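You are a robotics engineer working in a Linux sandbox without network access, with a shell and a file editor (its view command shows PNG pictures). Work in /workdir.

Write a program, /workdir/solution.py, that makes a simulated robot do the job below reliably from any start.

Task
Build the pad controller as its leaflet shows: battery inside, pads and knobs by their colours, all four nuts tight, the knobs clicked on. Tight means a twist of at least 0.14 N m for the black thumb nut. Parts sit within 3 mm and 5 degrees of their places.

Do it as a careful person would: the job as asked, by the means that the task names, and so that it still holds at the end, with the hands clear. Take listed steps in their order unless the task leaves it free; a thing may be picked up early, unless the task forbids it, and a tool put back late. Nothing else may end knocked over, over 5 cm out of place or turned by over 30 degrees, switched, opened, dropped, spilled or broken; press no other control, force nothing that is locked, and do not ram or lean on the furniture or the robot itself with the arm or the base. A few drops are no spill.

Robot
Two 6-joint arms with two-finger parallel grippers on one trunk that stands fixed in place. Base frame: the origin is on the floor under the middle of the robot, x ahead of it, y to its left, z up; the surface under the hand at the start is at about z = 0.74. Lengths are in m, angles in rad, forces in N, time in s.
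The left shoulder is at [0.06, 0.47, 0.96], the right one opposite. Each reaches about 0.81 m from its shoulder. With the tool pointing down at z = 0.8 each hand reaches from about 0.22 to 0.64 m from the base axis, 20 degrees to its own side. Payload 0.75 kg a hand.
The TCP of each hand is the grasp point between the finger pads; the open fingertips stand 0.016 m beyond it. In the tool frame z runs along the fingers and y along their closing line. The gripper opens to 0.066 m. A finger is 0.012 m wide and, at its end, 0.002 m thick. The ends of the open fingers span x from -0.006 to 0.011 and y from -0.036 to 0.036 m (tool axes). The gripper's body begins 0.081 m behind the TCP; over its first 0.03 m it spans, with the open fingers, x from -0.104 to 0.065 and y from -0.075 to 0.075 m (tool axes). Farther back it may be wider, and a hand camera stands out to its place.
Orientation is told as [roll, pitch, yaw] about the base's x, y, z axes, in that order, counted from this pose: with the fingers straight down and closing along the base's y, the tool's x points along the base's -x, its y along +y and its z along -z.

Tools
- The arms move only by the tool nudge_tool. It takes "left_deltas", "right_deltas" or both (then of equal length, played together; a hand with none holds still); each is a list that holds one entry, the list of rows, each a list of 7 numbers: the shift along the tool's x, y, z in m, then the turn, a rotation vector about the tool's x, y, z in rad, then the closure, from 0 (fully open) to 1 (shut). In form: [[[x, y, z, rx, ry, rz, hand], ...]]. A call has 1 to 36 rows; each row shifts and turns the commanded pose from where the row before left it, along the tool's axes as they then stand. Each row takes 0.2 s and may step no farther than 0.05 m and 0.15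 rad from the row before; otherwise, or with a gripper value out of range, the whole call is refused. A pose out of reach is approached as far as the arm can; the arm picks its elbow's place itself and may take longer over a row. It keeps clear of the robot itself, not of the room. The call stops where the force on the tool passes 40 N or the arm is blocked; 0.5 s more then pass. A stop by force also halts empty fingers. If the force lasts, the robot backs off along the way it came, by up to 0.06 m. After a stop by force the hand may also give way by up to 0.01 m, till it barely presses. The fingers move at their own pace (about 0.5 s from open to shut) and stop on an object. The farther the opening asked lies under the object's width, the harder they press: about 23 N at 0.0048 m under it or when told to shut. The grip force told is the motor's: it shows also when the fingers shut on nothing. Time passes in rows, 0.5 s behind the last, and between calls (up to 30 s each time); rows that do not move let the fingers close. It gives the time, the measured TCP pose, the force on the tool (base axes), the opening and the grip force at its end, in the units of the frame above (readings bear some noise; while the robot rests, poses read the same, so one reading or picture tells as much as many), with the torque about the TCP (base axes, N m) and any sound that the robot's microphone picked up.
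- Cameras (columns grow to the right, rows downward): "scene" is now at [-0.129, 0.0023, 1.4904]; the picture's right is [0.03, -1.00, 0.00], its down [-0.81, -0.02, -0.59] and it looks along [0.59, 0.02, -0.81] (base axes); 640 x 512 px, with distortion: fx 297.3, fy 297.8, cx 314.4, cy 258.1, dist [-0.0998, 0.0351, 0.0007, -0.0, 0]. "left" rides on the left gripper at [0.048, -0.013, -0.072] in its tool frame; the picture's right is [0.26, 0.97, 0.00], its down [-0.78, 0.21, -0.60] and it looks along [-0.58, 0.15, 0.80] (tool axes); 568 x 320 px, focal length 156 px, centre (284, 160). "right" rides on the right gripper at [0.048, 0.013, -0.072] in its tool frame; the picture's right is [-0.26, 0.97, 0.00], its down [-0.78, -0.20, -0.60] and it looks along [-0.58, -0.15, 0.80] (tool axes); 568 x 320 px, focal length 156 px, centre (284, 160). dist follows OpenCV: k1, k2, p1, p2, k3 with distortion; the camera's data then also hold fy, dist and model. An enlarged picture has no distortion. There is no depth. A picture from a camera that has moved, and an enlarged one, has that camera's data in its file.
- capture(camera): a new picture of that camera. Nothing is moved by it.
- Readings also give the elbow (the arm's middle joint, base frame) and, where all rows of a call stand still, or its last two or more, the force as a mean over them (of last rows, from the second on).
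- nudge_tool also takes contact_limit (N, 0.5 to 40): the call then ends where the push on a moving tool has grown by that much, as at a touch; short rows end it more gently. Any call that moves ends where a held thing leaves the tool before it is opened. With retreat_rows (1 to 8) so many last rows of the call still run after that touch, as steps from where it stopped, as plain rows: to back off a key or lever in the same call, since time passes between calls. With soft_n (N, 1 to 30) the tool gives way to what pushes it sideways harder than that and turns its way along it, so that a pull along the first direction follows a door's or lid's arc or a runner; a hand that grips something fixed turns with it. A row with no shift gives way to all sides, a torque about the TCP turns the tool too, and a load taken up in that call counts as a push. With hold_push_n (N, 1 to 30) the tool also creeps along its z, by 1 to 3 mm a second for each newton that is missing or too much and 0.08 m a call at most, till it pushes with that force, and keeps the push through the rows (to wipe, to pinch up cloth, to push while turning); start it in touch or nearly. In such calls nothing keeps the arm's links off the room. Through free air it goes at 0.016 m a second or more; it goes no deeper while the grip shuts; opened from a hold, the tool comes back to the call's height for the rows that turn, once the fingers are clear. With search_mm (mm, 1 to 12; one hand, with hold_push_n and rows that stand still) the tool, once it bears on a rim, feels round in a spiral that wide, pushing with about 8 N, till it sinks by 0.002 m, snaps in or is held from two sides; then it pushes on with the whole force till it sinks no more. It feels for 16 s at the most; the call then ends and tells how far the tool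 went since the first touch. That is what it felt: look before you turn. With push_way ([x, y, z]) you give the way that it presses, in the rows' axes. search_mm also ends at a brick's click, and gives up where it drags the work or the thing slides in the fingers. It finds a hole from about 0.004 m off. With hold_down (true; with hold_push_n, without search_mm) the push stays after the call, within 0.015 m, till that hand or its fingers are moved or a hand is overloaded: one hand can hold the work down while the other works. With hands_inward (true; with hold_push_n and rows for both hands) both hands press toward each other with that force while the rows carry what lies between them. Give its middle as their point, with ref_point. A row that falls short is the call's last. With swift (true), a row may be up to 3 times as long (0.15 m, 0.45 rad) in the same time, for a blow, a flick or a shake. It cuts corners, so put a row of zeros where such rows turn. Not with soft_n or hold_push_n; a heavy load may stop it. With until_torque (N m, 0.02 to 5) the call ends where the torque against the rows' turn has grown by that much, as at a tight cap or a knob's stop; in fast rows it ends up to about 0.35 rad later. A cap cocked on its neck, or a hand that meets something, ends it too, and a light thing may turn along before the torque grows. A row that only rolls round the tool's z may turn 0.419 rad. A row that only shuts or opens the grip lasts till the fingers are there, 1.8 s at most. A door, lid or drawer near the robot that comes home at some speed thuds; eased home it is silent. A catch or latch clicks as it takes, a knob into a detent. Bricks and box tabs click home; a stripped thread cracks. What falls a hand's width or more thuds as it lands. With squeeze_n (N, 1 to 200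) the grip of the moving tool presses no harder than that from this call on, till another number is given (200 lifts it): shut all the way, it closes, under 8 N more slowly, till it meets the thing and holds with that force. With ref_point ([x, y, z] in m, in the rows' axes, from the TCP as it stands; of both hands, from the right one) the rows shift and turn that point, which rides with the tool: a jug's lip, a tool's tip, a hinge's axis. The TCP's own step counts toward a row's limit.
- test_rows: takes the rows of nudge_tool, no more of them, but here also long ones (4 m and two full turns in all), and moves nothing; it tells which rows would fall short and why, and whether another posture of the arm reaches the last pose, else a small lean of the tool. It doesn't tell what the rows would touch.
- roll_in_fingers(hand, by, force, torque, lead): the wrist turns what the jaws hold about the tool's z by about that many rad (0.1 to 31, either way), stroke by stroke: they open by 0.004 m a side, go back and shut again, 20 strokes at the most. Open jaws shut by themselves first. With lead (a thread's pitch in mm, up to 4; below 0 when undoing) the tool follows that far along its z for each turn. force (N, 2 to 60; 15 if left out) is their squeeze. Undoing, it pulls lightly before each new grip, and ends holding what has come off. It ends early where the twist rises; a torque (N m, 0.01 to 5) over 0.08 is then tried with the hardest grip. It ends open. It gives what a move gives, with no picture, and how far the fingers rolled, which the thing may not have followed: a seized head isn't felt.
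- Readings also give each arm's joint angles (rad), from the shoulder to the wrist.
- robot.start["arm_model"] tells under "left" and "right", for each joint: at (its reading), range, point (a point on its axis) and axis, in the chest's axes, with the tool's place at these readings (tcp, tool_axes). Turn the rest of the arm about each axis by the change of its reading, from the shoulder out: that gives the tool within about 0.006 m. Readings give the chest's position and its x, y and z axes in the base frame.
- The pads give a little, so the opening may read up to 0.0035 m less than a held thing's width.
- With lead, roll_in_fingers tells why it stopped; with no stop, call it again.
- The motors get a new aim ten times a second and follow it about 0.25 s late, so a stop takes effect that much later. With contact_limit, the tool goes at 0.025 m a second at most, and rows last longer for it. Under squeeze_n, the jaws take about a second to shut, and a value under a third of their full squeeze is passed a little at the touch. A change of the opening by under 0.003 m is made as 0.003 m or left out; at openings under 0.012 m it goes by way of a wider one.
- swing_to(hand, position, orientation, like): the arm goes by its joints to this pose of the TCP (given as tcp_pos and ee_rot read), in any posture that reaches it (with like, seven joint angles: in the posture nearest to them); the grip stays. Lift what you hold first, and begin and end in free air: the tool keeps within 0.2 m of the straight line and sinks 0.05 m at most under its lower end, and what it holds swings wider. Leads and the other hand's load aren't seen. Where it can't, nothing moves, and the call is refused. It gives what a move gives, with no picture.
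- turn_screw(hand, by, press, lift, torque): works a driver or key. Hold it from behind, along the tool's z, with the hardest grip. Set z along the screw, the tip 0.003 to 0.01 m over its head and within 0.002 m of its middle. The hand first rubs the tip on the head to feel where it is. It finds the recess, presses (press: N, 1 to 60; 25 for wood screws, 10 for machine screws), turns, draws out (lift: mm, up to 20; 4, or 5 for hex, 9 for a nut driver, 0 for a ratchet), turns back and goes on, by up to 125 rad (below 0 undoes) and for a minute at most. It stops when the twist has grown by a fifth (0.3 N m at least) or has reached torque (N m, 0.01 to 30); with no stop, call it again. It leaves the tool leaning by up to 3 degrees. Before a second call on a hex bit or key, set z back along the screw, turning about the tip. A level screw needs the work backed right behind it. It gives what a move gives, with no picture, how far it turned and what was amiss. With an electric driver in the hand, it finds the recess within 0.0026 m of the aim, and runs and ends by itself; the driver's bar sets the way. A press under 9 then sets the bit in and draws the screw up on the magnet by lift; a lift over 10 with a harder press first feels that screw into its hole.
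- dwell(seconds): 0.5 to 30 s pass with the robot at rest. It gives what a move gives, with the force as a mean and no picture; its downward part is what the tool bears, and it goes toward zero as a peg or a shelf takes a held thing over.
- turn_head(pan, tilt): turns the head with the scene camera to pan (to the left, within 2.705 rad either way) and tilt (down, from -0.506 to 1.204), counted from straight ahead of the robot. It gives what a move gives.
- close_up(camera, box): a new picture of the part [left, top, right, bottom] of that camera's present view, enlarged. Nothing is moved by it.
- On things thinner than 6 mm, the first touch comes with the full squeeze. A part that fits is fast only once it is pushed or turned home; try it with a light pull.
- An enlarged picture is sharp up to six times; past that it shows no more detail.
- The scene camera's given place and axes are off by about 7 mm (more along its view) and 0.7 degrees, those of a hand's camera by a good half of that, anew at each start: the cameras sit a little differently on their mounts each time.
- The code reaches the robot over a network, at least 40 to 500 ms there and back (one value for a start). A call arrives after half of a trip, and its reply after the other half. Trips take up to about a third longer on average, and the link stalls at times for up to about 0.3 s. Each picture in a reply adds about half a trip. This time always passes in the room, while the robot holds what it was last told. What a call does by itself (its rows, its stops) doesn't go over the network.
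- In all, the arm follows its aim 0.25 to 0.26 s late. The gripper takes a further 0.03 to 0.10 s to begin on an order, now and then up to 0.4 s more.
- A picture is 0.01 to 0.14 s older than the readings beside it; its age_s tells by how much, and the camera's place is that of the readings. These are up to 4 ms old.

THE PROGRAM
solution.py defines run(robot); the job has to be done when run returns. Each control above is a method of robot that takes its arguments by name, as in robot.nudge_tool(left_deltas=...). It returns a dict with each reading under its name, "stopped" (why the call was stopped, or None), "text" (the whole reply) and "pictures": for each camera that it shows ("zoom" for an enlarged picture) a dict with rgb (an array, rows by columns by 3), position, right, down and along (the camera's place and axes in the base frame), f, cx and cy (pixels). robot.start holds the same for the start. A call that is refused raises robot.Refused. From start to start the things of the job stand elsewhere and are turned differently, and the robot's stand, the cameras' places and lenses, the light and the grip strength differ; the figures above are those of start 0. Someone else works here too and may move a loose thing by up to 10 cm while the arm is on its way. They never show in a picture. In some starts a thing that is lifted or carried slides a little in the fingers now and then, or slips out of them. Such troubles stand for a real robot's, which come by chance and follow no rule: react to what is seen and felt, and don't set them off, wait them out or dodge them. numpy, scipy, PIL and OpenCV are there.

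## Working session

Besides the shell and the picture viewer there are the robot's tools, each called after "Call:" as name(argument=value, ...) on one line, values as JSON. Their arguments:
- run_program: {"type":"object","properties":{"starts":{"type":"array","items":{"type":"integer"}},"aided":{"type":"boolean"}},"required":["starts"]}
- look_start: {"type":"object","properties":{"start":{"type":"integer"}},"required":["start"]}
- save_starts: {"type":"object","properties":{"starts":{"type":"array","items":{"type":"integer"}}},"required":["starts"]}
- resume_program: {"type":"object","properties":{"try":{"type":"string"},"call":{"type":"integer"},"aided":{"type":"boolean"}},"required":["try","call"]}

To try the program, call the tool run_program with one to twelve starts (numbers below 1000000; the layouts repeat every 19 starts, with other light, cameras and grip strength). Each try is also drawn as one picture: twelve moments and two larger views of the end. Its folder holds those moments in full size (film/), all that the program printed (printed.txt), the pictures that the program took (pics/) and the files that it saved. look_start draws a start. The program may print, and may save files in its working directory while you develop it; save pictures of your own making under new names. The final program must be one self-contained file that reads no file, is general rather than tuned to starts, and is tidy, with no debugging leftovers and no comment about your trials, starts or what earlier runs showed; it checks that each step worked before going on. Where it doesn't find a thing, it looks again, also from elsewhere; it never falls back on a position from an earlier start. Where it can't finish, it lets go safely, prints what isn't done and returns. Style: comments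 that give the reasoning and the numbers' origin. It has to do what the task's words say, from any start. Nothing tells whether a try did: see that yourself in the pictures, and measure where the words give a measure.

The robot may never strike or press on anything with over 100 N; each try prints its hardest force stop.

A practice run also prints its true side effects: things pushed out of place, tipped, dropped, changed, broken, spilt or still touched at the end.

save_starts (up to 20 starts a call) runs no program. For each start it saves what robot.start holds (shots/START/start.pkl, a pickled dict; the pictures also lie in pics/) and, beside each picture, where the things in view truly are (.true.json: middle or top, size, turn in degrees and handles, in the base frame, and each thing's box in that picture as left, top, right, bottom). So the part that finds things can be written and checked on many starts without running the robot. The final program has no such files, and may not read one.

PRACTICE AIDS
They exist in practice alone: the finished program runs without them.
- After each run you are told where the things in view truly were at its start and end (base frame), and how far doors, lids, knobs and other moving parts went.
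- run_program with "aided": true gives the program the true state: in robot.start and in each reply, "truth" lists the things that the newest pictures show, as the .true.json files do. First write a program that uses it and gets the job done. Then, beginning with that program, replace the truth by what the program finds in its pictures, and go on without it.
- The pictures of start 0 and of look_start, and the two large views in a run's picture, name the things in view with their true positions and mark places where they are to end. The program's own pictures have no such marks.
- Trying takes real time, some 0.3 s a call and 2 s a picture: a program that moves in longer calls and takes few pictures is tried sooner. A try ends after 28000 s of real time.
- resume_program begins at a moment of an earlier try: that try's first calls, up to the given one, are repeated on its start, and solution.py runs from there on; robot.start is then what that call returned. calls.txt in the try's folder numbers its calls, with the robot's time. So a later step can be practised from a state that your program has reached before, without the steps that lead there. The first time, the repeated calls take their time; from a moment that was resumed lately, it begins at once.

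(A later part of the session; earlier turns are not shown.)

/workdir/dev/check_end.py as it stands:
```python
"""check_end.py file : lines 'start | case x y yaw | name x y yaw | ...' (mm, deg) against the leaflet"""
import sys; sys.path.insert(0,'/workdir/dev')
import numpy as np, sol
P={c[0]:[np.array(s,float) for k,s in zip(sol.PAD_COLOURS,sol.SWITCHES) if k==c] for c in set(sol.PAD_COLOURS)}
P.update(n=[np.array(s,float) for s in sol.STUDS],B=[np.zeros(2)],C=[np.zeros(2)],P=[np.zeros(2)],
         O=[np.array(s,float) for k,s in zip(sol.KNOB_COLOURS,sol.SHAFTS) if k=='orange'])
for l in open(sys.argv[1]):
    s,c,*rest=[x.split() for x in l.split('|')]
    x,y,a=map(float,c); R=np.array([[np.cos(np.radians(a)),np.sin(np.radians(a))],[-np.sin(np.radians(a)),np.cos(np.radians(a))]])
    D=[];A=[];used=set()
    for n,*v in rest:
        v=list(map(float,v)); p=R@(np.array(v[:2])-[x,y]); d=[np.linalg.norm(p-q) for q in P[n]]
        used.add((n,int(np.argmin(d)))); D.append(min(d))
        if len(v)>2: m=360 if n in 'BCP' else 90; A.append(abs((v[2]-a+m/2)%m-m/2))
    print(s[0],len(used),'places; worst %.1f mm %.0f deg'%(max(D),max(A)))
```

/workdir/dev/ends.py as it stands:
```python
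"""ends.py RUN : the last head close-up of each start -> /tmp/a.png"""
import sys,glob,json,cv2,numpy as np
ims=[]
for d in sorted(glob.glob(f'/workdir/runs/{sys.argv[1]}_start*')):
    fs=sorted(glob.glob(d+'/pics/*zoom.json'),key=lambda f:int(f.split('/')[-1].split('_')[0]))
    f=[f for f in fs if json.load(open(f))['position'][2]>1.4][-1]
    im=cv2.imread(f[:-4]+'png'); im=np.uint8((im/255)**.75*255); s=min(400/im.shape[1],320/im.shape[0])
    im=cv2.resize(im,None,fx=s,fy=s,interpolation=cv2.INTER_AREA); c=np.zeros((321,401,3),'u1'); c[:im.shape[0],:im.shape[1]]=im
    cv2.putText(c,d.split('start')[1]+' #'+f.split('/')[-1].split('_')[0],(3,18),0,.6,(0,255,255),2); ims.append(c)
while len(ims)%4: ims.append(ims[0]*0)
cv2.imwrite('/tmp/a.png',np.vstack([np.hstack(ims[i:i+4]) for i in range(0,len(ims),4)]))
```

Call:
run_program(starts=[321,322,323,324,325,331,332,333,346,350,364,366])

```text
start 321: the program ran to its end; ended at 1789 s after 1461 calls; force stops 0; side effects: none; picture: runs/051_start321/film.png
truly, at the start (base frame, m): pad controller case middle [0.553, 0.072, 0.765], turned 13.0 degrees; block battery middle [0.406, 0.092, 0.748], turned 83.0 degrees; green circuit board middle [0.496, 0.324, 0.768], turned 155.0 degrees; red drum pad middle [0.449, 0.257, 0.747], turned 150.0 degrees; yellow drum pad middle [0.323, 0.125, 0.747], turned 88.0 degrees; green drum pad middle [0.308, 0.378, 0.747], turned 75.0 degrees; blue drum pad middle [0.397, 0.313, 0.747], turned -93.0 degrees; blue drum pad middle [0.328, 0.207, 0.747], turned -139.0 degrees; red drum pad middle [0.301, 0.31, 0.747], turned -119.0 degrees; green drum pad middle [0.387, 0.173, 0.747], turned -112.0 degrees; white face plate middle [0.549, -0.239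, 0.759], turned -93.0 degrees; black thumb nut middle [0.503, -0.069, 0.747], turned -69.0 degrees; black thumb nut middle [0.393, -0.052, 0.747], turned -59.0 degrees; black thumb nut middle [0.39, -0.17, 0.747], turned 123.0 degrees; black thumb nut middle [0.392, -0.246, 0.747], turned -177.0 degrees; small orange knob middle [0.308, 0.006, 0.748], turned -148.0 degrees
truly, at the end (base frame, m): pad controller case middle [0.334, -0.036, 0.765], turned -88.0 degrees; block battery middle [0.334, -0.037, 0.756], turned -88.0 degrees; green circuit board middle [0.334, -0.035, 0.779], turned -88.0 degrees; red drum pad middle [0.292, -0.019, 0.777], turned 92.0 degrees; yellow drum pad middle [0.293, -0.055, 0.777], turned 92.0 degrees; green drum pad middle [0.336, -0.053, 0.777], turned -178.0 degrees; blue drum pad middle [0.29, 0.018, 0.777], turned -88.0 degrees; blue drum pad middle [0.337, -0.089, 0.777], turned -87.0 degrees; red drum pad middle [0.334, 0.018, 0.777], turned 1.0 degrees; yellow drum pad middle [0.335, -0.018, 0.777], turned 2.0 degrees; green drum pad middle [0.294, -0.09, 0.777], turned -88.0 degrees; white face plate middle [0.334, -0.035, 0.778], turned -88.0 degrees; black thumb nut middle [0.39, 0.052, 0.786], turned -53.0 degrees; black thumb nut middle [0.279, -0.124, 0.786], turned -90.0 degrees; black thumb nut middle [0.274, 0.048, 0.786], turned 122.0 degrees; black thumb nut middle [0.395, -0.12, 0.786], turned 169.0 degrees
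The pad controller is built.

start 322: the program ran to its end; ended at 1758 s after 1480 calls; force stops 0; side effects: none; picture: runs/051_start322/film.png
truly, at the start (base frame, m): pad controller case middle [0.557, -0.021, 0.765], turned -87.0 degrees; block battery middle [0.377, 0.027, 0.748], turned 166.0 degrees; green circuit board middle [0.506, 0.275, 0.768], turned 12.0 degrees; red drum pad middle [0.47, 0.141, 0.747], turned 93.0 degrees; yellow drum pad middle [0.38, 0.097, 0.747], turned 101.0 degrees; green drum pad middle [0.297, 0.308, 0.747], turned -108.0 degrees; blue drum pad middle [0.339, 0.242, 0.747], turned 30.0 degrees; blue drum pad middle [0.296, 0.162, 0.747], turned -80.0 degrees; red drum pad middle [0.29, 0.247, 0.747], turned 81.0 degrees; yellow drum pad middle [0.353, 0.336, 0.747], turned 12.0 degrees; green drum pad middle [0.439, 0.062, 0.747], turned -178.0 degrees; white face plate middle [0.553, -0.253, 0.759], turned -94.0 degrees; black thumb nut middle [0.41, -0.019, 0.747], turned 102.0 degrees; black thumb nut middle [0.397, -0.148, 0.747], turned -139.0 degrees; black thumb nut middle [0.385, -0.192, 0.747], turned -84.0 degrees; black thumb nut middle [0.377, -0.276, 0.747], turned -48.0 degrees
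truly, at the end (base frame, m): pad controller case middle [0.343, 0.003, 0.765], turned -94.0 degrees; block battery middle [0.342, 0.003, 0.756], turned -94.0 degrees; green circuit board middle [0.342, 0.003, 0.779], turned -93.0 degrees; red drum pad middle [0.301, 0.023, 0.777], turned 86.0 degrees; yellow drum pad middle [0.299, -0.012, 0.777], turned 87.0 degrees; green drum pad middle [0.343, -0.015, 0.777], turned 87.0 degrees; blue drum pad middle [0.303, 0.059, 0.777], turned -4.0 degrees; blue drum pad middle [0.341, -0.052, 0.777], turned -3.0 degrees; red drum pad middle [0.347, 0.057, 0.777], turned 87.0 degrees; yellow drum pad middle [0.345, 0.02, 0.777], turned -4.0 degrees; green drum pad middle [0.297, -0.048, 0.777], turned -94.0 degrees; white face plate middle [0.343, 0.003, 0.778], turned -94.0 degrees; black thumb nut middle [0.29, 0.092, 0.786], turned 148.0 degrees; black thumb nut middle [0.406, 0.085, 0.786], turned -65.0 degrees; black thumb nut middle [0.28, -0.079, 0.786], turned -80.0 degrees; black thumb nut middle [0.396, -0.086, 0.786], turned -77.0 degrees
Trouble: the yellow pad is not where it was.
The pad controller is built.

start 323: the program ran to its end; ended at 1628 s after 1436 calls; force stops 0; side effects: none; picture: runs/051_start323/film.png
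truly, at the start (base frame, m): pad controller case middle [0.54, -0.005, 0.765], turned -90.0 degrees; block battery middle [0.42, 0.005, 0.748], turned 113.0 degrees; green circuit board middle [0.477, 0.258, 0.768], turned 37.0 degrees; yellow drum pad middle [0.422, 0.118, 0.747], turned 8.0 degrees; green drum pad middle [0.318, 0.308, 0.747], turned -93.0 degrees; blue drum pad middle [0.287, 0.108, 0.747], turned -78.0 degrees; red drum pad middle [0.314, 0.25, 0.747], turned 108.0 degrees; green drum pad middle [0.35, 0.114, 0.747], turned 85.0 degrees; white face plate middle [0.574, -0.271, 0.759], turned -91.0 degrees; black thumb nut middle [0.393, -0.054, 0.747], turned 16.0 degrees; black thumb nut middle [0.381, -0.11, 0.747], turned 36.0 degrees; black thumb nut middle [0.359, -0.188, 0.747], turned -59.0 degrees; black thumb nut middle [0.457, -0.303, 0.747], turned 77.0 degrees; small orange knob middle [0.321, 0.018, 0.748], turned 103.0 degrees; small black knob middle [0.397, -0.24, 0.748], turned -150.0 degrees; small purple knob middle [0.286, -0.158, 0.748], turned 51.0 degrees
truly, at the end (base frame, m): pad controller case middle [0.341, -0.027, 0.765], turned -89.0 degrees; block battery middle [0.34, -0.028, 0.756], turned -89.0 degrees; green circuit board middle [0.341, -0.027, 0.779], turned -90.0 degrees; red drum pad middle [0.298, -0.01, 0.777], turned -180.0 degrees; yellow drum pad middle [0.298, -0.045, 0.777], turned 0.0 degrees; green drum pad middle [0.342, -0.045, 0.777], turned 90.0 degrees; blue drum pad middle [0.298, 0.027, 0.777], turned 0.0 degrees; blue drum pad middle [0.343, -0.081, 0.777], turned 0.0 degrees; red drum pad middle [0.343, 0.026, 0.777], turned -180.0 degrees; yellow drum pad middle [0.342, -0.009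, 0.777], turned -90.0 degrees; green drum pad middle [0.299, -0.082, 0.777], turned 90.0 degrees; white face plate middle [0.34, -0.027, 0.778], turned -89.0 degrees; black thumb nut middle [0.398, 0.06, 0.786], turned 76.0 degrees; black thumb nut middle [0.284, -0.114, 0.786], turned 9.0 degrees; black thumb nut middle [0.282, 0.058, 0.786], turned -42.0 degrees; black thumb nut middle [0.4, -0.112, 0.786], turned 97.0 degrees
The pad controller is built.

start 324: the program ran to its end; ended at 1537 s after 1463 calls; force stops 0; side effects: none; picture: runs/051_start324/film.png
truly, at the start (base frame, m): pad controller case middle [0.589, -0.038, 0.765], turned -95.0 degrees; block battery middle [0.462, -0.119, 0.748], turned 75.0 degrees; green circuit board middle [0.435, 0.247, 0.766], turned 169.0 degrees; red drum pad middle [0.389, 0.105, 0.747], turned 132.0 degrees; yellow drum pad middle [0.298, 0.034, 0.747], turned 142.0 degrees; green drum pad middle [0.297, 0.225, 0.747], turned 1.0 degrees; blue drum pad middle [0.366, 0.019, 0.747], turned 122.0 degrees; red drum pad middle [0.304, 0.13, 0.747], turned -119.0 degrees; green drum pad middle [0.526, 0.11, 0.747], turned -67.0 degrees; white face plate middle [0.586, -0.281, 0.759], turned -76.0 degrees; black thumb nut middle [0.424, -0.174, 0.747], turned 117.0 degrees; black thumb nut middle [0.391, -0.246, 0.747], turned -66.0 degrees; black thumb nut middle [0.388, -0.102, 0.747], turned -35.0 degrees; black thumb nut middle [0.462, -0.275, 0.747], turned 172.0 degrees; small orange knob middle [0.284, -0.061, 0.748], turned 128.0 degrees; small black knob middle [0.427, -0.299, 0.748], turned 179.0 degrees
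truly, at the end (base frame, m): pad controller case middle [0.343, -0.032, 0.765], turned -88.0 degrees; block battery middle [0.343, -0.033, 0.756], turned -88.0 degrees; green circuit board middle [0.344, -0.031, 0.779], turned -89.0 degrees; red drum pad middle [0.302, -0.014, 0.777], turned 91.0 degrees; yellow drum pad middle [0.302, -0.05, 0.777], turned -179.0 degrees; green drum pad middle [0.346, -0.049, 0.777], turned 91.0 degrees; blue drum pad middle [0.3, 0.022, 0.777], turned -89.0 degrees; blue drum pad middle [0.347, -0.086, 0.777], turned 1.0 degrees; red drum pad middle [0.345, 0.023, 0.777], turned -89.0 degrees; yellow drum pad middle [0.345, -0.013, 0.777], turned -89.0 degrees; green drum pad middle [0.303, -0.086, 0.777], turned -89.0 degrees; white face plate middle [0.343, -0.032, 0.778], turned -88.0 degrees; black thumb nut middle [0.283, 0.053, 0.786], turned 119.0 degrees; black thumb nut middle [0.399, 0.056, 0.786], turned -140.0 degrees; black thumb nut middle [0.288, -0.119, 0.786], turned -51.0 degrees; black thumb nut middle [0.404, -0.116, 0.786], turned -168.0 degrees
The pad controller is built.

start 325: the program ran to its end; ended at 1683 s after 1494 calls; force stops 0; side effects: none; picture: runs/051_start325/film.png
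truly, at the start (base frame, m): pad controller case middle [0.531, 0.023, 0.765], turned 73.0 degrees; block battery middle [0.309, 0.036, 0.748], turned -98.0 degrees; green circuit board middle [0.463, 0.356, 0.76], turned 117.0 degrees; red drum pad middle [0.404, 0.192, 0.747], turned -116.0 degrees; yellow drum pad middle [0.39, 0.032, 0.747], turned -129.0 degrees; green drum pad middle [0.288, 0.33, 0.747], turned -66.0 degrees; blue drum pad middle [0.388, 0.255, 0.747], turned -103.0 degrees; blue drum pad middle [0.317, 0.13, 0.747], turned -166.0 degrees; red drum pad middle [0.302, 0.216, 0.747], turned 90.0 degrees; yellow drum pad middle [0.376, 0.326, 0.747], turned -82.0 degrees; green drum pad middle [0.395, 0.089, 0.747], turned -109.0 degrees; white face plate middle [0.629, -0.233, 0.759], turned -98.0 degrees; black thumb nut middle [0.387, -0.122, 0.747], turned -79.0 degrees; black thumb nut middle [0.327, -0.051, 0.747], turned 159.0 degrees; black thumb nut middle [0.421, -0.23, 0.747], turned -115.0 degrees; black thumb nut middle [0.456, -0.303, 0.747], turned 37.0 degrees
truly, at the end (base frame, m): pad controller case middle [0.368, -0.02, 0.765], turned 101.0 degrees; block battery middle [0.368, -0.021, 0.755], turned 101.0 degrees; green circuit board middle [0.367, -0.02, 0.779], turned 101.0 degrees; red drum pad middle [0.375, -0.074, 0.777], turned -80.0 degrees; yellow drum pad middle [0.369, -0.038, 0.777], turned -169.0 degrees; green drum pad middle [0.399, 0.041, 0.777], turned 11.0 degrees; blue drum pad middle [0.356, 0.033, 0.777], turned -80.0 degrees; blue drum pad middle [0.419, -0.066, 0.777], turned -80.0 degrees; red drum pad middle [0.412, -0.03, 0.777], turned -79.0 degrees; yellow drum pad middle [0.405, 0.005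, 0.777], turned 11.0 degrees; green drum pad middle [0.362, -0.003, 0.777], turned -80.0 degrees; white face plate middle [0.367, -0.021, 0.778], turned 101.0 degrees; black thumb nut middle [0.327, -0.116, 0.786], turned -97.0 degrees; black thumb nut middle [0.409, 0.075, 0.786], turned 53.0 degrees; black thumb nut middle [0.295, 0.053, 0.786], turned -102.0 degrees; black thumb nut middle [0.441, -0.094, 0.786], turned 38.0 degrees
The pad controller is built.

start 331: the program ran to its end; ended at 2233 s after 1583 calls; force stops 0; side effects: none; picture: runs/051_start331/film.png
truly, at the start (base frame, m): pad controller case middle [0.615, -0.068, 0.765], turned -75.0 degrees; block battery middle [0.465, -0.092, 0.748], turned 89.0 degrees; green circuit board middle [0.517, 0.274, 0.761], turned 176.0 degrees; red drum pad middle [0.485, 0.132, 0.747], turned 12.0 degrees; yellow drum pad middle [0.384, 0.0, 0.747], turned -91.0 degrees; green drum pad middle [0.372, 0.173, 0.747], turned -108.0 degrees; blue drum pad middle [0.421, 0.051, 0.747], turned -43.0 degrees; blue drum pad middle [0.332, 0.024, 0.747], turned 152.0 degrees; red drum pad middle [0.436, 0.13, 0.747], turned -66.0 degrees; green drum pad middle [0.486, 0.008, 0.747], turned 178.0 degrees; white face plate middle [0.624, -0.311, 0.759], turned -79.0 degrees; black thumb nut middle [0.458, -0.15, 0.747], turned 99.0 degrees; black thumb nut middle [0.408, -0.143, 0.747], turned 99.0 degrees; black thumb nut middle [0.458, -0.201, 0.747], turned -1.0 degrees; black thumb nut middle [0.485, -0.37, 0.747], turned 67.0 degrees; small orange knob middle [0.326, -0.175, 0.748], turned -92.0 degrees
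truly, at the end (base frame, m): pad controller case middle [0.365, -0.046, 0.765], turned 89.0 degrees; block battery middle [0.366, -0.046, 0.756], turned 89.0 degrees; green circuit board middle [0.365, -0.046, 0.779], turned 88.0 degrees; red drum pad middle [0.406, -0.065, 0.777], turned 0.0 degrees; yellow drum pad middle [0.362, -0.064, 0.777], turned -91.0 degrees; green drum pad middle [0.364, -0.028, 0.777], turned -92.0 degrees; blue drum pad middle [0.405, -0.1, 0.777], turned 88.0 degrees; blue drum pad middle [0.364, 0.008, 0.777], turned 178.0 degrees; red drum pad middle [0.361, -0.1, 0.777], turned 178.0 degrees; yellow drum pad middle [0.407, -0.029, 0.777], turned 178.0 degrees; green drum pad middle [0.408, 0.007, 0.777], turned -2.0 degrees; white face plate middle [0.365, -0.046, 0.778], turned 89.0 degrees; black thumb nut middle [0.421, -0.134, 0.786], turned 71.0 degrees; black thumb nut middle [0.305, -0.131, 0.786], turned 86.0 degrees; black thumb nut middle [0.425, 0.038, 0.786], turned -47.0 degrees; black thumb nut middle [0.309, 0.041, 0.786], turned 117.0 degrees
Trouble: the right arm stopped in row 16 (right hand): the held thing left the tool.
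The pad controller is built.

start 332: the program ran to its end; ended at 1800 s after 1417 calls; force stops 0; side effects: none; picture: runs/051_start332/film.png
truly, at the start (base frame, m): pad controller case middle [0.597, 0.053, 0.765], turned 77.0 degrees; block battery middle [0.396, 0.095, 0.748], turned 79.0 degrees; green circuit board middle [0.511, 0.376, 0.768], turned 84.0 degrees; red drum pad middle [0.381, 0.167, 0.747], turned -96.0 degrees; yellow drum pad middle [0.332, 0.115, 0.747], turned -110.0 degrees; green drum pad middle [0.333, 0.372, 0.747], turned 89.0 degrees; blue drum pad middle [0.438, 0.297, 0.747], turned -68.0 degrees; blue drum pad middle [0.418, 0.231, 0.747], turned -69.0 degrees; red drum pad middle [0.355, 0.259, 0.747], turned -108.0 degrees; green drum pad middle [0.508, 0.233, 0.747], turned -113.0 degrees; white face plate middle [0.621, -0.221, 0.759], turned -72.0 degrees; black thumb nut middle [0.463, -0.02, 0.747], turned 145.0 degrees; black thumb nut middle [0.441, 0.037, 0.747], turned 64.0 degrees; black thumb nut middle [0.39, -0.044, 0.747], turned 108.0 degrees; black thumb nut middle [0.467, -0.188, 0.747], turned -4.0 degrees; small orange knob middle [0.441, 0.126, 0.748], turned -47.0 degrees
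truly, at the end (base frame, m): pad controller case middle [0.376, -0.05, 0.765], turned 90.0 degrees; block battery middle [0.376, -0.05, 0.755], turned 90.0 degrees; green circuit board middle [0.375, -0.049, 0.779], turned 90.0 degrees; red drum pad middle [0.373, -0.104, 0.777], turned 89.0 degrees; yellow drum pad middle [0.373, -0.068, 0.777], turned -89.0 degrees; green drum pad middle [0.418, 0.004, 0.777], turned 179.0 degrees; blue drum pad middle [0.374, 0.005, 0.777], turned -90.0 degrees; blue drum pad middle [0.417, -0.104, 0.777], turned 0.0 degrees; red drum pad middle [0.417, -0.068, 0.777], turned -91.0 degrees; yellow drum pad middle [0.417, -0.031, 0.777], turned -91.0 degrees; green drum pad middle [0.373, -0.032, 0.777], turned -91.0 degrees; white face plate middle [0.375, -0.05, 0.778], turned 90.0 degrees; black thumb nut middle [0.317, -0.135, 0.786], turned 97.0 degrees; black thumb nut middle [0.433, -0.136, 0.786], turned -40.0 degrees; black thumb nut middle [0.434, 0.036, 0.786], turned 32.0 degrees; black thumb nut middle [0.318, 0.037, 0.786], turned 3.0 degrees
The pad controller is built.

start 333: the program ran to its end; ended at 1467 s after 1379 calls; force stops 0; side effects: none; picture: runs/051_start333/film.png
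truly, at the start (base frame, m): pad controller case middle [0.54, -0.005, 0.765], turned -90.0 degrees; block battery middle [0.403, 0.014, 0.748], turned 25.0 degrees; green circuit board middle [0.458, 0.227, 0.768], turned -179.0 degrees; red drum pad middle [0.345, 0.186, 0.747], turned -63.0 degrees; yellow drum pad middle [0.355, 0.123, 0.747], turned 61.0 degrees; green drum pad middle [0.291, 0.323, 0.747], turned 44.0 degrees; blue drum pad middle [0.289, 0.129, 0.747], turned -88.0 degrees; red drum pad middle [0.298, 0.266, 0.747], turned 140.0 degrees; yellow drum pad middle [0.363, 0.348, 0.747], turned -48.0 degrees; white face plate middle [0.564, -0.244, 0.759], turned -99.0 degrees; black thumb nut middle [0.364, -0.095, 0.747], turned 5.0 degrees; black thumb nut middle [0.367, -0.054, 0.747], turned 91.0 degrees; black thumb nut middle [0.359, -0.163, 0.747], turned 132.0 degrees; black thumb nut middle [0.392, -0.208, 0.747], turned -51.0 degrees; small orange knob middle [0.335, 0.023, 0.748], turned 71.0 degrees; small black knob middle [0.322, -0.272, 0.748], turned 100.0 degrees
truly, at the end (base frame, m): pad controller case middle [0.337, -0.028, 0.765], turned -96.0 degrees; block battery middle [0.337, -0.027, 0.756], turned -96.0 degrees; green circuit board middle [0.337, -0.028, 0.779], turned -96.0 degrees; red drum pad middle [0.298, -0.005, 0.777], turned -6.0 degrees; yellow drum pad middle [0.293, -0.041, 0.777], turned -6.0 degrees; green drum pad middle [0.337, -0.045, 0.777], turned 84.0 degrees; blue drum pad middle [0.301, 0.031, 0.777], turned -96.0 degrees; blue drum pad middle [0.334, -0.082, 0.777], turned -5.0 degrees; red drum pad middle [0.345, 0.026, 0.777], turned -96.0 degrees; yellow drum pad middle [0.341,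 -0.01, 0.777], turned 84.0 degrees; green drum pad middle [0.29, -0.078, 0.777], turned 174.0 degrees; white face plate middle [0.337, -0.028, 0.778], turned -96.0 degrees; black thumb nut middle [0.387, -0.119, 0.786], turned -13.0 degrees; black thumb nut middle [0.288, 0.063, 0.786], turned 52.0 degrees; black thumb nut middle [0.404, 0.052, 0.786], turned 47.0 degrees; black thumb nut middle [0.271, -0.108, 0.786], turned -41.0 degrees
The pad controller is built.

start 346: the program ran to its end; ended at 2043 s after 1623 calls; force stops 0; side effects: none; picture: runs/051_start346/film.png
truly, at the start (base frame, m): pad controller case middle [0.64, -0.105, 0.765], turned -90.0 degrees; block battery middle [0.508, -0.144, 0.748], turned 33.0 degrees; green circuit board middle [0.702, 0.161, 0.767], turned 98.0 degrees; red drum pad middle [0.458, -0.007, 0.747], turned -81.0 degrees; yellow drum pad middle [0.503, 0.077, 0.747], turned 22.0 degrees; green drum pad middle [0.405, 0.273, 0.747], turned 88.0 degrees; blue drum pad middle [0.474, 0.137, 0.747], turned -69.0 degrees; blue drum pad middle [0.406, 0.015, 0.747], turned -9.0 degrees; red drum pad middle [0.399, 0.129, 0.747], turned 74.0 degrees; yellow drum pad middle [0.413, 0.206, 0.747], turned 57.0 degrees; green drum pad middle [0.584, 0.074, 0.747], turned -12.0 degrees; white face plate middle [0.631, -0.352, 0.759], turned -90.0 degrees; black thumb nut middle [0.537, -0.072, 0.747], turned 5.0 degrees; black thumb nut middle [0.493, -0.211, 0.747], turned 86.0 degrees; black thumb nut middle [0.462, -0.284, 0.747], turned -149.0 degrees; black thumb nut middle [0.502, -0.338, 0.747], turned 170.0 degrees
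truly, at the end (base frame, m): pad controller case middle [0.438, -0.012, 0.765], turned 89.0 degrees; green circuit board middle [0.438, -0.012, 0.779], turned 89.0 degrees; red drum pad middle [0.435, -0.065, 0.777], turned 179.0 degrees; yellow drum pad middle [0.48, 0.006, 0.777], turned -1.0 degrees; green drum pad middle [0.481, 0.042, 0.777], turned 177.0 degrees; blue drum pad middle [0.479, -0.067, 0.777], turned -91.0 degrees; blue drum pad middle [0.437, 0.042, 0.777], turned 0.0 degrees; red drum pad middle [0.48, -0.03, 0.777], turned 89.0 degrees; yellow drum pad middle [0.435, -0.029, 0.777], turned 89.0 degrees; green drum pad middle [0.436, 0.006, 0.777], turned -91.0 degrees; white face plate middle [0.438, -0.012, 0.778], turned 89.0 degrees; black thumb nut middle [0.498, 0.073, 0.786], turned 6.0 degrees; black thumb nut middle [0.494, -0.099, 0.786], turned 71.0 degrees; black thumb nut middle [0.382, 0.075, 0.786], turned -176.0 degrees; black thumb nut middle [0.378, -0.097, 0.786], turned -175.0 degrees; small orange knob middle [0.392, -0.069, 0.788], turned 93.0 degrees
Trouble: the right arm stopped in row 8 (right hand): the held thing left the tool.
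Trouble: the battery is not where it was.
The pad controller is built.

start 350: the program ran to its end; ended at 1847 s after 1509 calls; force stops 0; side effects: none; picture: runs/051_start350/film.png
truly, at the start (base frame, m): pad controller case middle [0.615, -0.068, 0.765], turned -75.0 degrees; block battery middle [0.465, -0.092, 0.748], turned 89.0 degrees; green circuit board middle [0.517, 0.274, 0.761], turned 176.0 degrees; red drum pad middle [0.485, 0.132, 0.747], turned 12.0 degrees; yellow drum pad middle [0.384, 0.0, 0.747], turned -91.0 degrees; green drum pad middle [0.372, 0.173, 0.747], turned -108.0 degrees; blue drum pad middle [0.421, 0.051, 0.747], turned -43.0 degrees; blue drum pad middle [0.332, 0.024, 0.747], turned 152.0 degrees; red drum pad middle [0.436, 0.13, 0.747], turned -66.0 degrees; yellow drum pad middle [0.542, 0.227, 0.748], turned -138.0 degrees; green drum pad middle [0.486, 0.008, 0.747], turned 178.0 degrees; white face plate middle [0.624, -0.311, 0.759], turned -79.0 degrees; black thumb nut middle [0.458, -0.15, 0.747], turned 99.0 degrees; black thumb nut middle [0.408, -0.143, 0.747], turned 99.0 degrees; black thumb nut middle [0.458, -0.201, 0.747], turned -1.0 degrees; black thumb nut middle [0.485, -0.37, 0.747], turned 67.0 degrees
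truly, at the end (base frame, m): pad controller case middle [0.386, -0.01, 0.765], turned 88.0 degrees; block battery middle [0.386, -0.008, 0.756], turned 88.0 degrees; green circuit board middle [0.386, -0.01, 0.779], turned 88.0 degrees; red drum pad middle [0.427, -0.029, 0.777], turned -2.0 degrees; yellow drum pad middle [0.383, -0.027, 0.777], turned -92.0 degrees; green drum pad middle [0.43, 0.043, 0.777], turned -92.0 degrees; blue drum pad middle [0.425, -0.065, 0.777], turned 88.0 degrees; blue drum pad middle [0.386, 0.045, 0.777], turned -92.0 degrees; red drum pad middle [0.382, -0.064, 0.777], turned 177.0 degrees; yellow drum pad middle [0.428, 0.006, 0.777], turned 178.0 degrees; green drum pad middle [0.384, 0.009, 0.777], turned 178.0 degrees; white face plate middle [0.386, -0.01, 0.778], turned 88.0 degrees; black thumb nut middle [0.447, 0.074, 0.786], turned 56.0 degrees; black thumb nut middle [0.332, 0.079, 0.786], turned 55.0 degrees; black thumb nut middle [0.324, -0.093, 0.786], turned -20.0 degrees; black thumb nut middle [0.44, -0.098, 0.786], turned 83.0 degrees
The pad controller is built.

start 364: the program ran to its end; ended at 2225 s after 1574 calls; force stops 0; side effects: none; picture: runs/051_start364/film.png
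truly, at the start (base frame, m): pad controller case middle [0.615, 0.136, 0.765], turned -96.0 degrees; block battery middle [0.392, 0.111, 0.748], turned 138.0 degrees; green circuit board middle [0.553, 0.393, 0.768], turned -56.0 degrees; red drum pad middle [0.374, 0.297, 0.747], turned -64.0 degrees; yellow drum pad middle [0.467, 0.144, 0.747], turned -143.0 degrees; green drum pad middle [0.445, 0.442, 0.747], turned -77.0 degrees; blue drum pad middle [0.448, 0.295, 0.747], turned -103.0 degrees; blue drum pad middle [0.387, 0.407, 0.747], turned 117.0 degrees; red drum pad middle [0.395, 0.349, 0.747], turned 33.0 degrees; green drum pad middle [0.409, 0.208, 0.747], turned -65.0 degrees; white face plate middle [0.617, -0.116, 0.759], turned -89.0 degrees; black thumb nut middle [0.489, 0.005, 0.747], turned -5.0 degrees; black thumb nut middle [0.473, 0.074, 0.747], turned 107.0 degrees; black thumb nut middle [0.434, -0.076, 0.747], turned -129.0 degrees; black thumb nut middle [0.475, -0.252, 0.747], turned -31.0 degrees; small orange knob middle [0.386, -0.029, 0.748], turned -133.0 degrees
truly, at the end (base frame, m): pad controller case middle [0.391, -0.13, 0.765], turned -93.0 degrees; block battery middle [0.392, -0.13, 0.756], turned -92.0 degrees; green circuit board middle [0.391, -0.13, 0.779], turned -93.0 degrees; red drum pad middle [0.351, -0.11, 0.777], turned -3.0 degrees; yellow drum pad middle [0.349, -0.146, 0.777], turned 88.0 degrees; green drum pad middle [0.393, -0.148, 0.777], turned -93.0 degrees; blue drum pad middle [0.39, -0.184, 0.777], turned 178.0 degrees; blue drum pad middle [0.352, -0.074, 0.777], turned 174.0 degrees; red drum pad middle [0.396, -0.076, 0.777], turned 87.0 degrees; yellow drum pad middle [0.394,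 -0.112, 0.777], turned -93.0 degrees; green drum pad middle [0.346, -0.182, 0.777], turned -93.0 degrees; white face plate middle [0.392, -0.13, 0.778], turned -93.0 degrees; black thumb nut middle [0.329, -0.213, 0.786], turned 171.0 degrees; black thumb nut middle [0.453, -0.046, 0.786], turned 59.0 degrees; black thumb nut middle [0.337, -0.041, 0.786], turned 167.0 degrees; black thumb nut middle [0.445, -0.218, 0.786], turned -48.0 degrees
Trouble: the black knob is not where it was.
Trouble: the left arm stopped in row 5 (left hand): the held thing left the tool.
The pad controller is built.

start 366: the program ran to its end; ended at 2189 s after 1473 calls; force stops 0; side effects: none; picture: runs/051_start366/film.png
truly, at the start (base frame, m): pad controller case middle [0.565, 0.09, 0.765], turned 97.0 degrees; block battery middle [0.303, 0.082, 0.748], turned -126.0 degrees; green circuit board middle [0.343, 0.38, 0.761], turned -106.0 degrees; red drum pad middle [0.372, 0.18, 0.747], turned 108.0 degrees; yellow drum pad middle [0.306, 0.156, 0.747], turned 147.0 degrees; green drum pad middle [0.387, 0.279, 0.747], turned 129.0 degrees; blue drum pad middle [0.446, 0.215, 0.747], turned 43.0 degrees; blue drum pad middle [0.324, 0.222, 0.747], turned -169.0 degrees; red drum pad middle [0.425, 0.372, 0.747], turned -114.0 degrees; yellow drum pad middle [0.328, 0.275, 0.748], turned -146.0 degrees; green drum pad middle [0.444, 0.088, 0.747], turned 38.0 degrees; white face plate middle [0.558, -0.164, 0.759], turned -91.0 degrees; black thumb nut middle [0.42, -0.04, 0.747], turned 160.0 degrees; black thumb nut middle [0.399, 0.024, 0.747], turned -111.0 degrees; black thumb nut middle [0.416, -0.174, 0.747], turned 51.0 degrees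; black thumb nut middle [0.339, -0.232, 0.747], turned 106.0 degrees
truly, at the end (base frame, m): pad controller case middle [0.35, -0.04, 0.765], turned 95.0 degrees; block battery middle [0.35, -0.039, 0.756], turned 95.0 degrees; green circuit board middle [0.35, -0.04, 0.779], turned 95.0 degrees; red drum pad middle [0.352, -0.094, 0.777], turned -176.0 degrees; yellow drum pad middle [0.35, -0.058, 0.777], turned 4.0 degrees; green drum pad middle [0.387, 0.018, 0.777], turned -175.0 degrees; blue drum pad middle [0.397, -0.091, 0.777], turned 95.0 degrees; blue drum pad middle [0.344, 0.014, 0.777], turned -85.0 degrees; red drum pad middle [0.393, -0.054, 0.777], turned -86.0 degrees; yellow drum pad middle [0.39, -0.019, 0.777], turned 4.0 degrees; green drum pad middle [0.346, -0.022, 0.777], turned 5.0 degrees; white face plate middle [0.349, -0.041, 0.778], turned 95.0 degrees; black thumb nut middle [0.414, -0.121, 0.786], turned 136.0 degrees; black thumb nut middle [0.299, -0.131, 0.786], turned 104.0 degrees; black thumb nut middle [0.4, 0.05, 0.786], turned -34.0 degrees; black thumb nut middle [0.285, 0.041, 0.786], turned 113.0 degrees
The pad controller is built.
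```

```bash
cd /workdir && python dev/ends.py 051 && cp /tmp/a.png keep/ends051.png; cat > /tmp/e051.txt <<'EOF'
321 | 334 -36 -88 | B 334 -37 -88 | C 334 -35 -88 | r 292 -19 92 | y 293 -55 92 | g 336 -53 -178 | b 290 18 -88 | b 337 -89 -87 | r 334 18 1 | y 335 -18 2 | g 294 -90 -88 | P 334 -35 -88 | n 390 52 | n 279 -124 | n 274 48 | n 395 -120
322 | 343 3 -94 | B 342 3 -94 | C 342 3 -93 | r 301 23 86 | y 299 -12 87 | g 343 -15 87 | b 303 59 -4 | b 341 -52 -3 | r 347 57 87 | y 345 20 -4 | g 297 -48 -94 | P 343 3 -94 | n 290 92 | n 406 85 | n 280 -79 | n 396 -86
323 | 341 -27 -89 | B 340 -28 -89 | C 341 -27 -90 | r 298 -10 -180 | y 298 -45 0 | g 342 -45 90 | b 298 27 0 | b 343 -81 0 | r 343 26 -180 | y 342 -9 -90 | g 299 -82 90 | P 340 -27 -89 | n 398 60 | n 284 -114 | n 282 58 | n 400 -112
324 | 343 -32 -88 | B 343 -33 -88 | C 344 -31 -89 | r 302 -14 91 | y 302 -50 -179 | g 346 -49 91 | b 300 22 -89 | b 347 -86 1 | r 345 23 -89 | y 345 -13 -89 | g 303 -86 -89 | P 343 -32 -88 | n 283 53 | n 399 56 | n 288 -119 | n 404 -116
325 | 368 -20 101 | B 368 -21 101 | C 367 -20 101 | r 375 -74 -80 | y 369 -38 -169 | g 399 41 11 | b 356 33 -80 | b 419 -66 -80 | r 412 -30 -79 | y 405 5 11 | g 362 -3 -80 | P 367 -21 101 | n 327 -116 | n 409 75 | n 295 53 | n 441 -94
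331 | 365 -46 89 | B 366 -46 89 | C 365 -46 88 | r 406 -65 0 | y 362 -64 -91 | g 364 -28 -92 | b 405 -100 88 | b 364 8 178 | r 361 -100 178 | y 407 -29 178 | g 408 7 -2 | P 365 -46 89 | n 421 -134 | n 305 -131 | n 425 38 | n 309 41
332 | 376 -50 90 | B 376 -50 90 | C 375 -49 90 | r 373 -104 89 | y 373 -68 -89 | g 418 4 179 | b 374 5 -90 | b 417 -104 0 | r 417 -68 -91 | y 417 -31 -91 | g 373 -32 -91 | P 375 -50 90 | n 317 -135 | n 433 -136 | n 434 36 | n 318 37
333 | 337 -28 -96 | B 337 -27 -96 | C 337 -28 -96 | r 298 -5 -6 | y 293 -41 -6 | g 337 -45 84 | b 301 31 -96 | b 334 -82 -5 | r 345 26 -96 | y 341 -10 84 | g 290 -78 174 | P 337 -28 -96 | n 387 -119 | n 288 63 | n 404 52 | n 271 -108
346 | 438 -12 89 | C 438 -12 89 | r 435 -65 179 | y 480 6 -1 | g 481 42 177 | b 479 -67 -91 | b 437 42 0 | r 480 -30 89 | y 435 -29 89 | g 436 6 -91 | P 438 -12 89 | n 498 73 | n 494 -99 | n 382 75 | n 378 -97 | O 392 -69
350 | 386 -10 88 | B 386 -8 88 | C 386 -10 88 | r 427 -29 -2 | y 383 -27 -92 | g 430 43 -92 | b 425 -65 88 | b 386 45 -92 | r 382 -64 177 | y 428 6 178 | g 384 9 178 | P 386 -10 88 | n 447 74 | n 332 79 | n 324 -93 | n 440 -98
364 | 391 -130 -93 | B 392 -130 -92 | C 391 -130 -93 | r 351 -110 -3 | y 349 -146 88 | g 393 -148 -93 | b 390 -184 178 | b 352 -74 174 | r 396 -76 87 | y 394 -112 -93 | g 346 -182 -93 | P 392 -130 -93 | n 329 -213 | n 453 -46 | n 337 -41 | n 445 -218
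366 | 350 -40 95 | B 350 -39 95 | C 350 -40 95 | r 352 -94 -176 | y 350 -58 4 | g 387 18 -175 | b 397 -91 95 | b 344 14 -85 | r 393 -54 -86 | y 390 -19 4 | g 346 -22 5 | P 349 -41 95 | n 414 -121 | n 299 -131 | n 400 50 | n 285 41
EOF
python dev/check_end.py /tmp/e051.txt; cmp solution.py dev/solution_run050.py && echo same; cat runs/05[01]_start*/printed.txt | sed 's/row [0-9]*//; s/\(left\|right\)//g; s/the [a-z]* \?[a-z]* is not where/X is not where/' | cut -c1-90 | sort | uniq -c | sort -rn; grep -l "left the tool" runs/05[01]_start*/printed.txt | wc -l; grep -l Trouble runs/05[01]_start*/printed.txt | wc -l
```

```text
321 15 places; worst 1.5 mm 1 deg
322 15 places; worst 2.0 mm 1 deg
323 15 places; worst 1.5 mm 1 deg
324 15 places; worst 2.2 mm 1 deg
325 15 places; worst 1.5 mm 1 deg
331 15 places; worst 1.3 mm 1 deg
332 15 places; worst 1.4 mm 1 deg
333 15 places; worst 1.4 mm 1 deg
346 15 places; worst 1.2 mm 2 deg
350 15 places; worst 2.0 mm 1 deg
364 15 places; worst 1.2 mm 3 deg
366 15 places; worst 1.4 mm 1 deg
same
     24 The pad controller is built.
      9 Trouble: X is not where it was.
      7 Trouble: the  arm stopped in  ( hand): the held thing  the tool.
      1 Trouble: the yellow pad sits so in the fingers that its place is out of reach.
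      1 Trouble: the nut sits so in the fingers that its place is out of reach.
      1 Trouble: the fingers closed to 0 mm on the plate.
      1 Trouble: the  arm stopped in  ( hand): the force on the tool passed its limit at 40 N (the
6
13
```

View /workdir/keep/ends051.png

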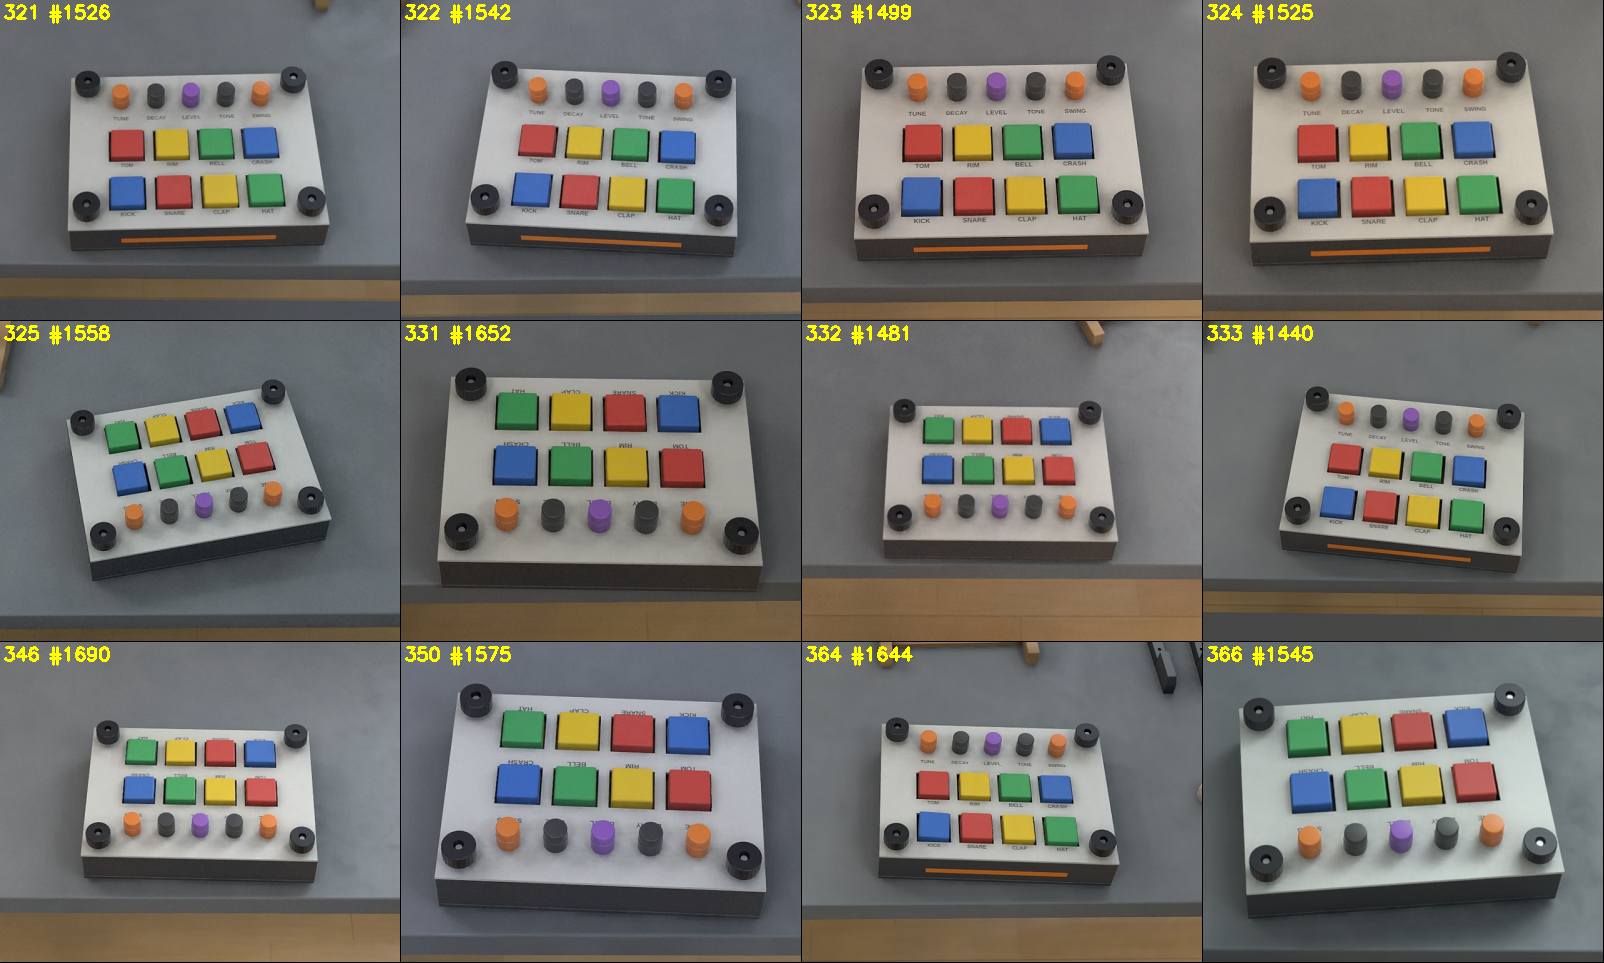

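```bash
cd /workdir && cat dev/ends.py | head -20; for d in 050_start328 051_start346; do ls runs/$d/pics/*.png | wc -l; done; python - <<'EOF'
import glob,json,numpy as np,cv2
rows=[]
for d in ('050_start328','051_start346'):
    fs=sorted(glob.glob(f'runs/{d}/pics/*.png'),key=lambda f:int(f.split('/')[-1].split('_')[0]))
    keep=[]
    for f in fs:
        n=int(f.split('/')[-1].split('_')[0])
        if 'zoom' not in f or n>700: continue
        im=cv2.imread(f); h=cv2.cvtColor(im,cv2.COLOR_BGR2HSV)
        bat=((h[...,0]>112)&(h[...,0]<126)&(h[...,1]>90)&(h[...,2]>70)).mean()
        dark=(h[...,2]<75).mean()
        if bat>0.003 and dark>0.15: keep.append((n,im))
    print(d,[n for n,_ in keep])
    ims=[cv2.putText(cv2.resize(im,(320,240)),f'{d[-3:]} #{n}',(4,20),0,.7,(0,255,255),2) for n,im in keep[-10:]]
    ims+= [np.zeros((240,320,3),np.uint8)]*(10-len(ims))
    rows+=[np.hstack(ims[:5]),np.hstack(ims[5:])]
cv2.imwrite('/tmp/bat.png',np.vstack(rows))
EOF
```

```text
"""ends.py RUN : the last head close-up of each start -> /tmp/a.png"""
import sys,glob,json,cv2,numpy as np
ims=[]
for d in sorted(glob.glob(f'/workdir/runs/{sys.argv[1]}_start*')):
    fs=sorted(glob.glob(d+'/pics/*zoom.json'),key=lambda f:int(f.split('/')[-1].split('_')[0]))
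    f=[f for f in fs if json.load(open(f))['position'][2]>1.4][-1]
    im=cv2.imread(f[:-4]+'png'); im=np.uint8((im/255)**.75*255); s=min(400/im.shape[1],320/im.shape[0])
    im=cv2.resize(im,None,fx=s,fy=s,interpolation=cv2.INTER_AREA); c=np.zeros((321,401,3),'u1'); c[:im.shape[0],:im.shape[1]]=im
    cv2.putText(c,d.split('start')[1]+' #'+f.split('/')[-1].split('_')[0],(3,18),0,.6,(0,255,255),2); ims.append(c)
while len(ims)%4: ims.append(ims[0]*0)
cv2.imwrite('/tmp/a.png',np.vstack([np.hstack(ims[i:i+4]) for i in range(0,len(ims),4)]))
335
363
050_start328 [8, 243, 251, 253, 269, 272, 275, 288, 289, 308, 309, 311, 326, 329, 330, 332]
051_start346 [9, 13, 193, 201, 203, 214, 216, 270, 277, 314, 343, 380, 381, 384, 390, 393, 394, 414, 415, 419, 438, 439, 442]
```

View /tmp/bat.png

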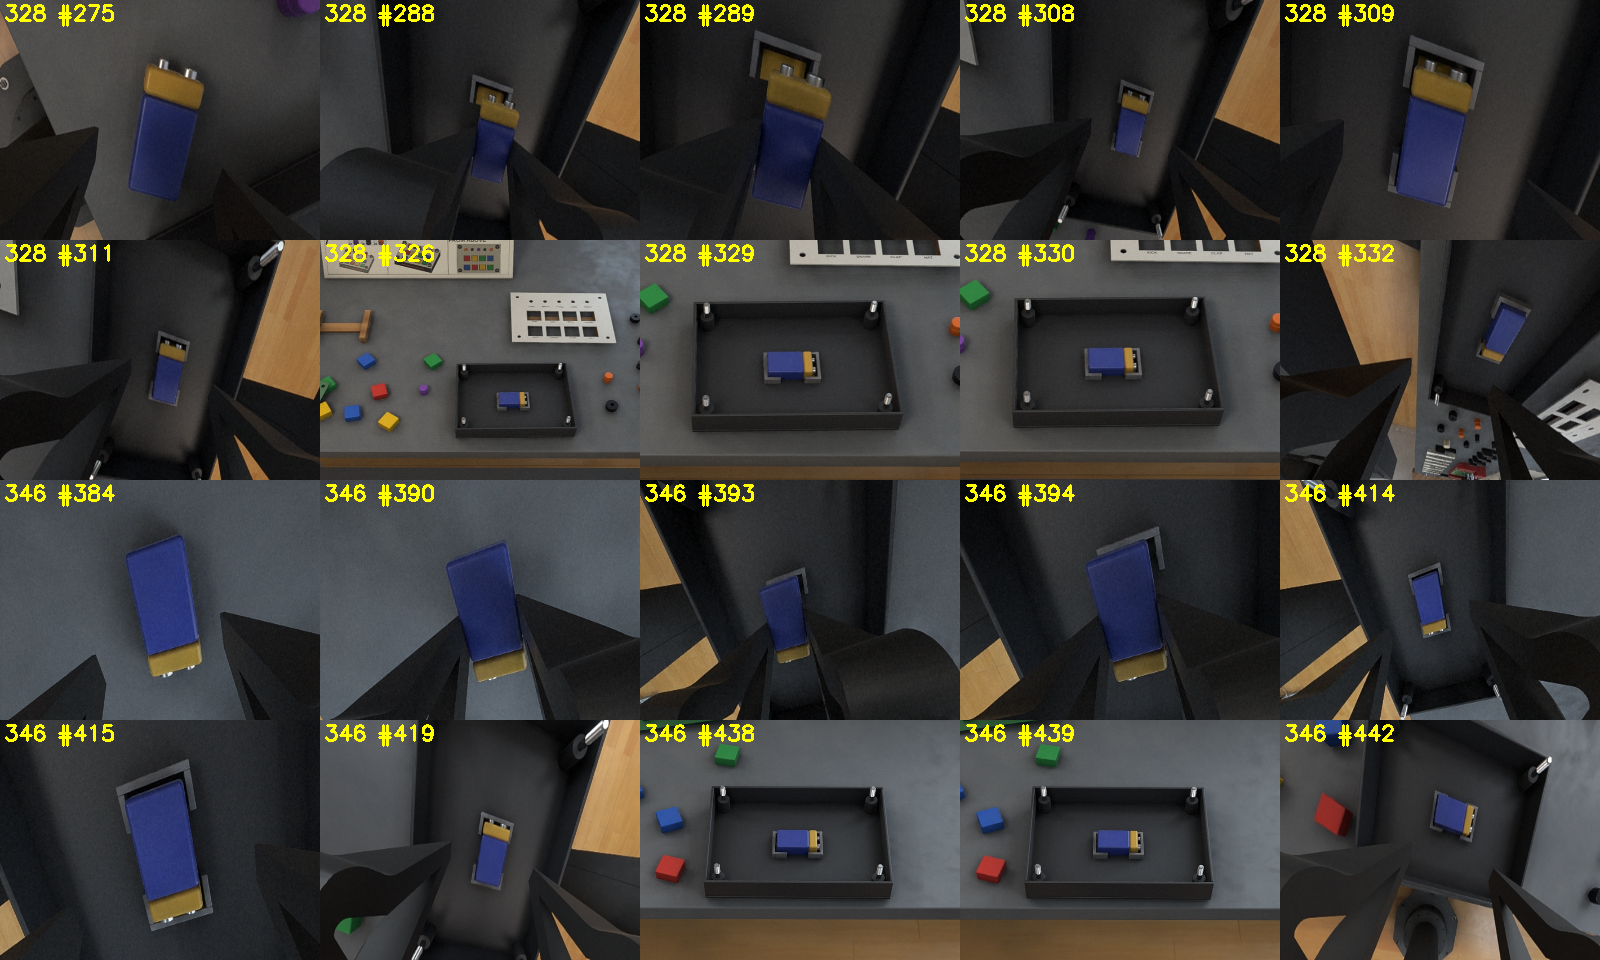

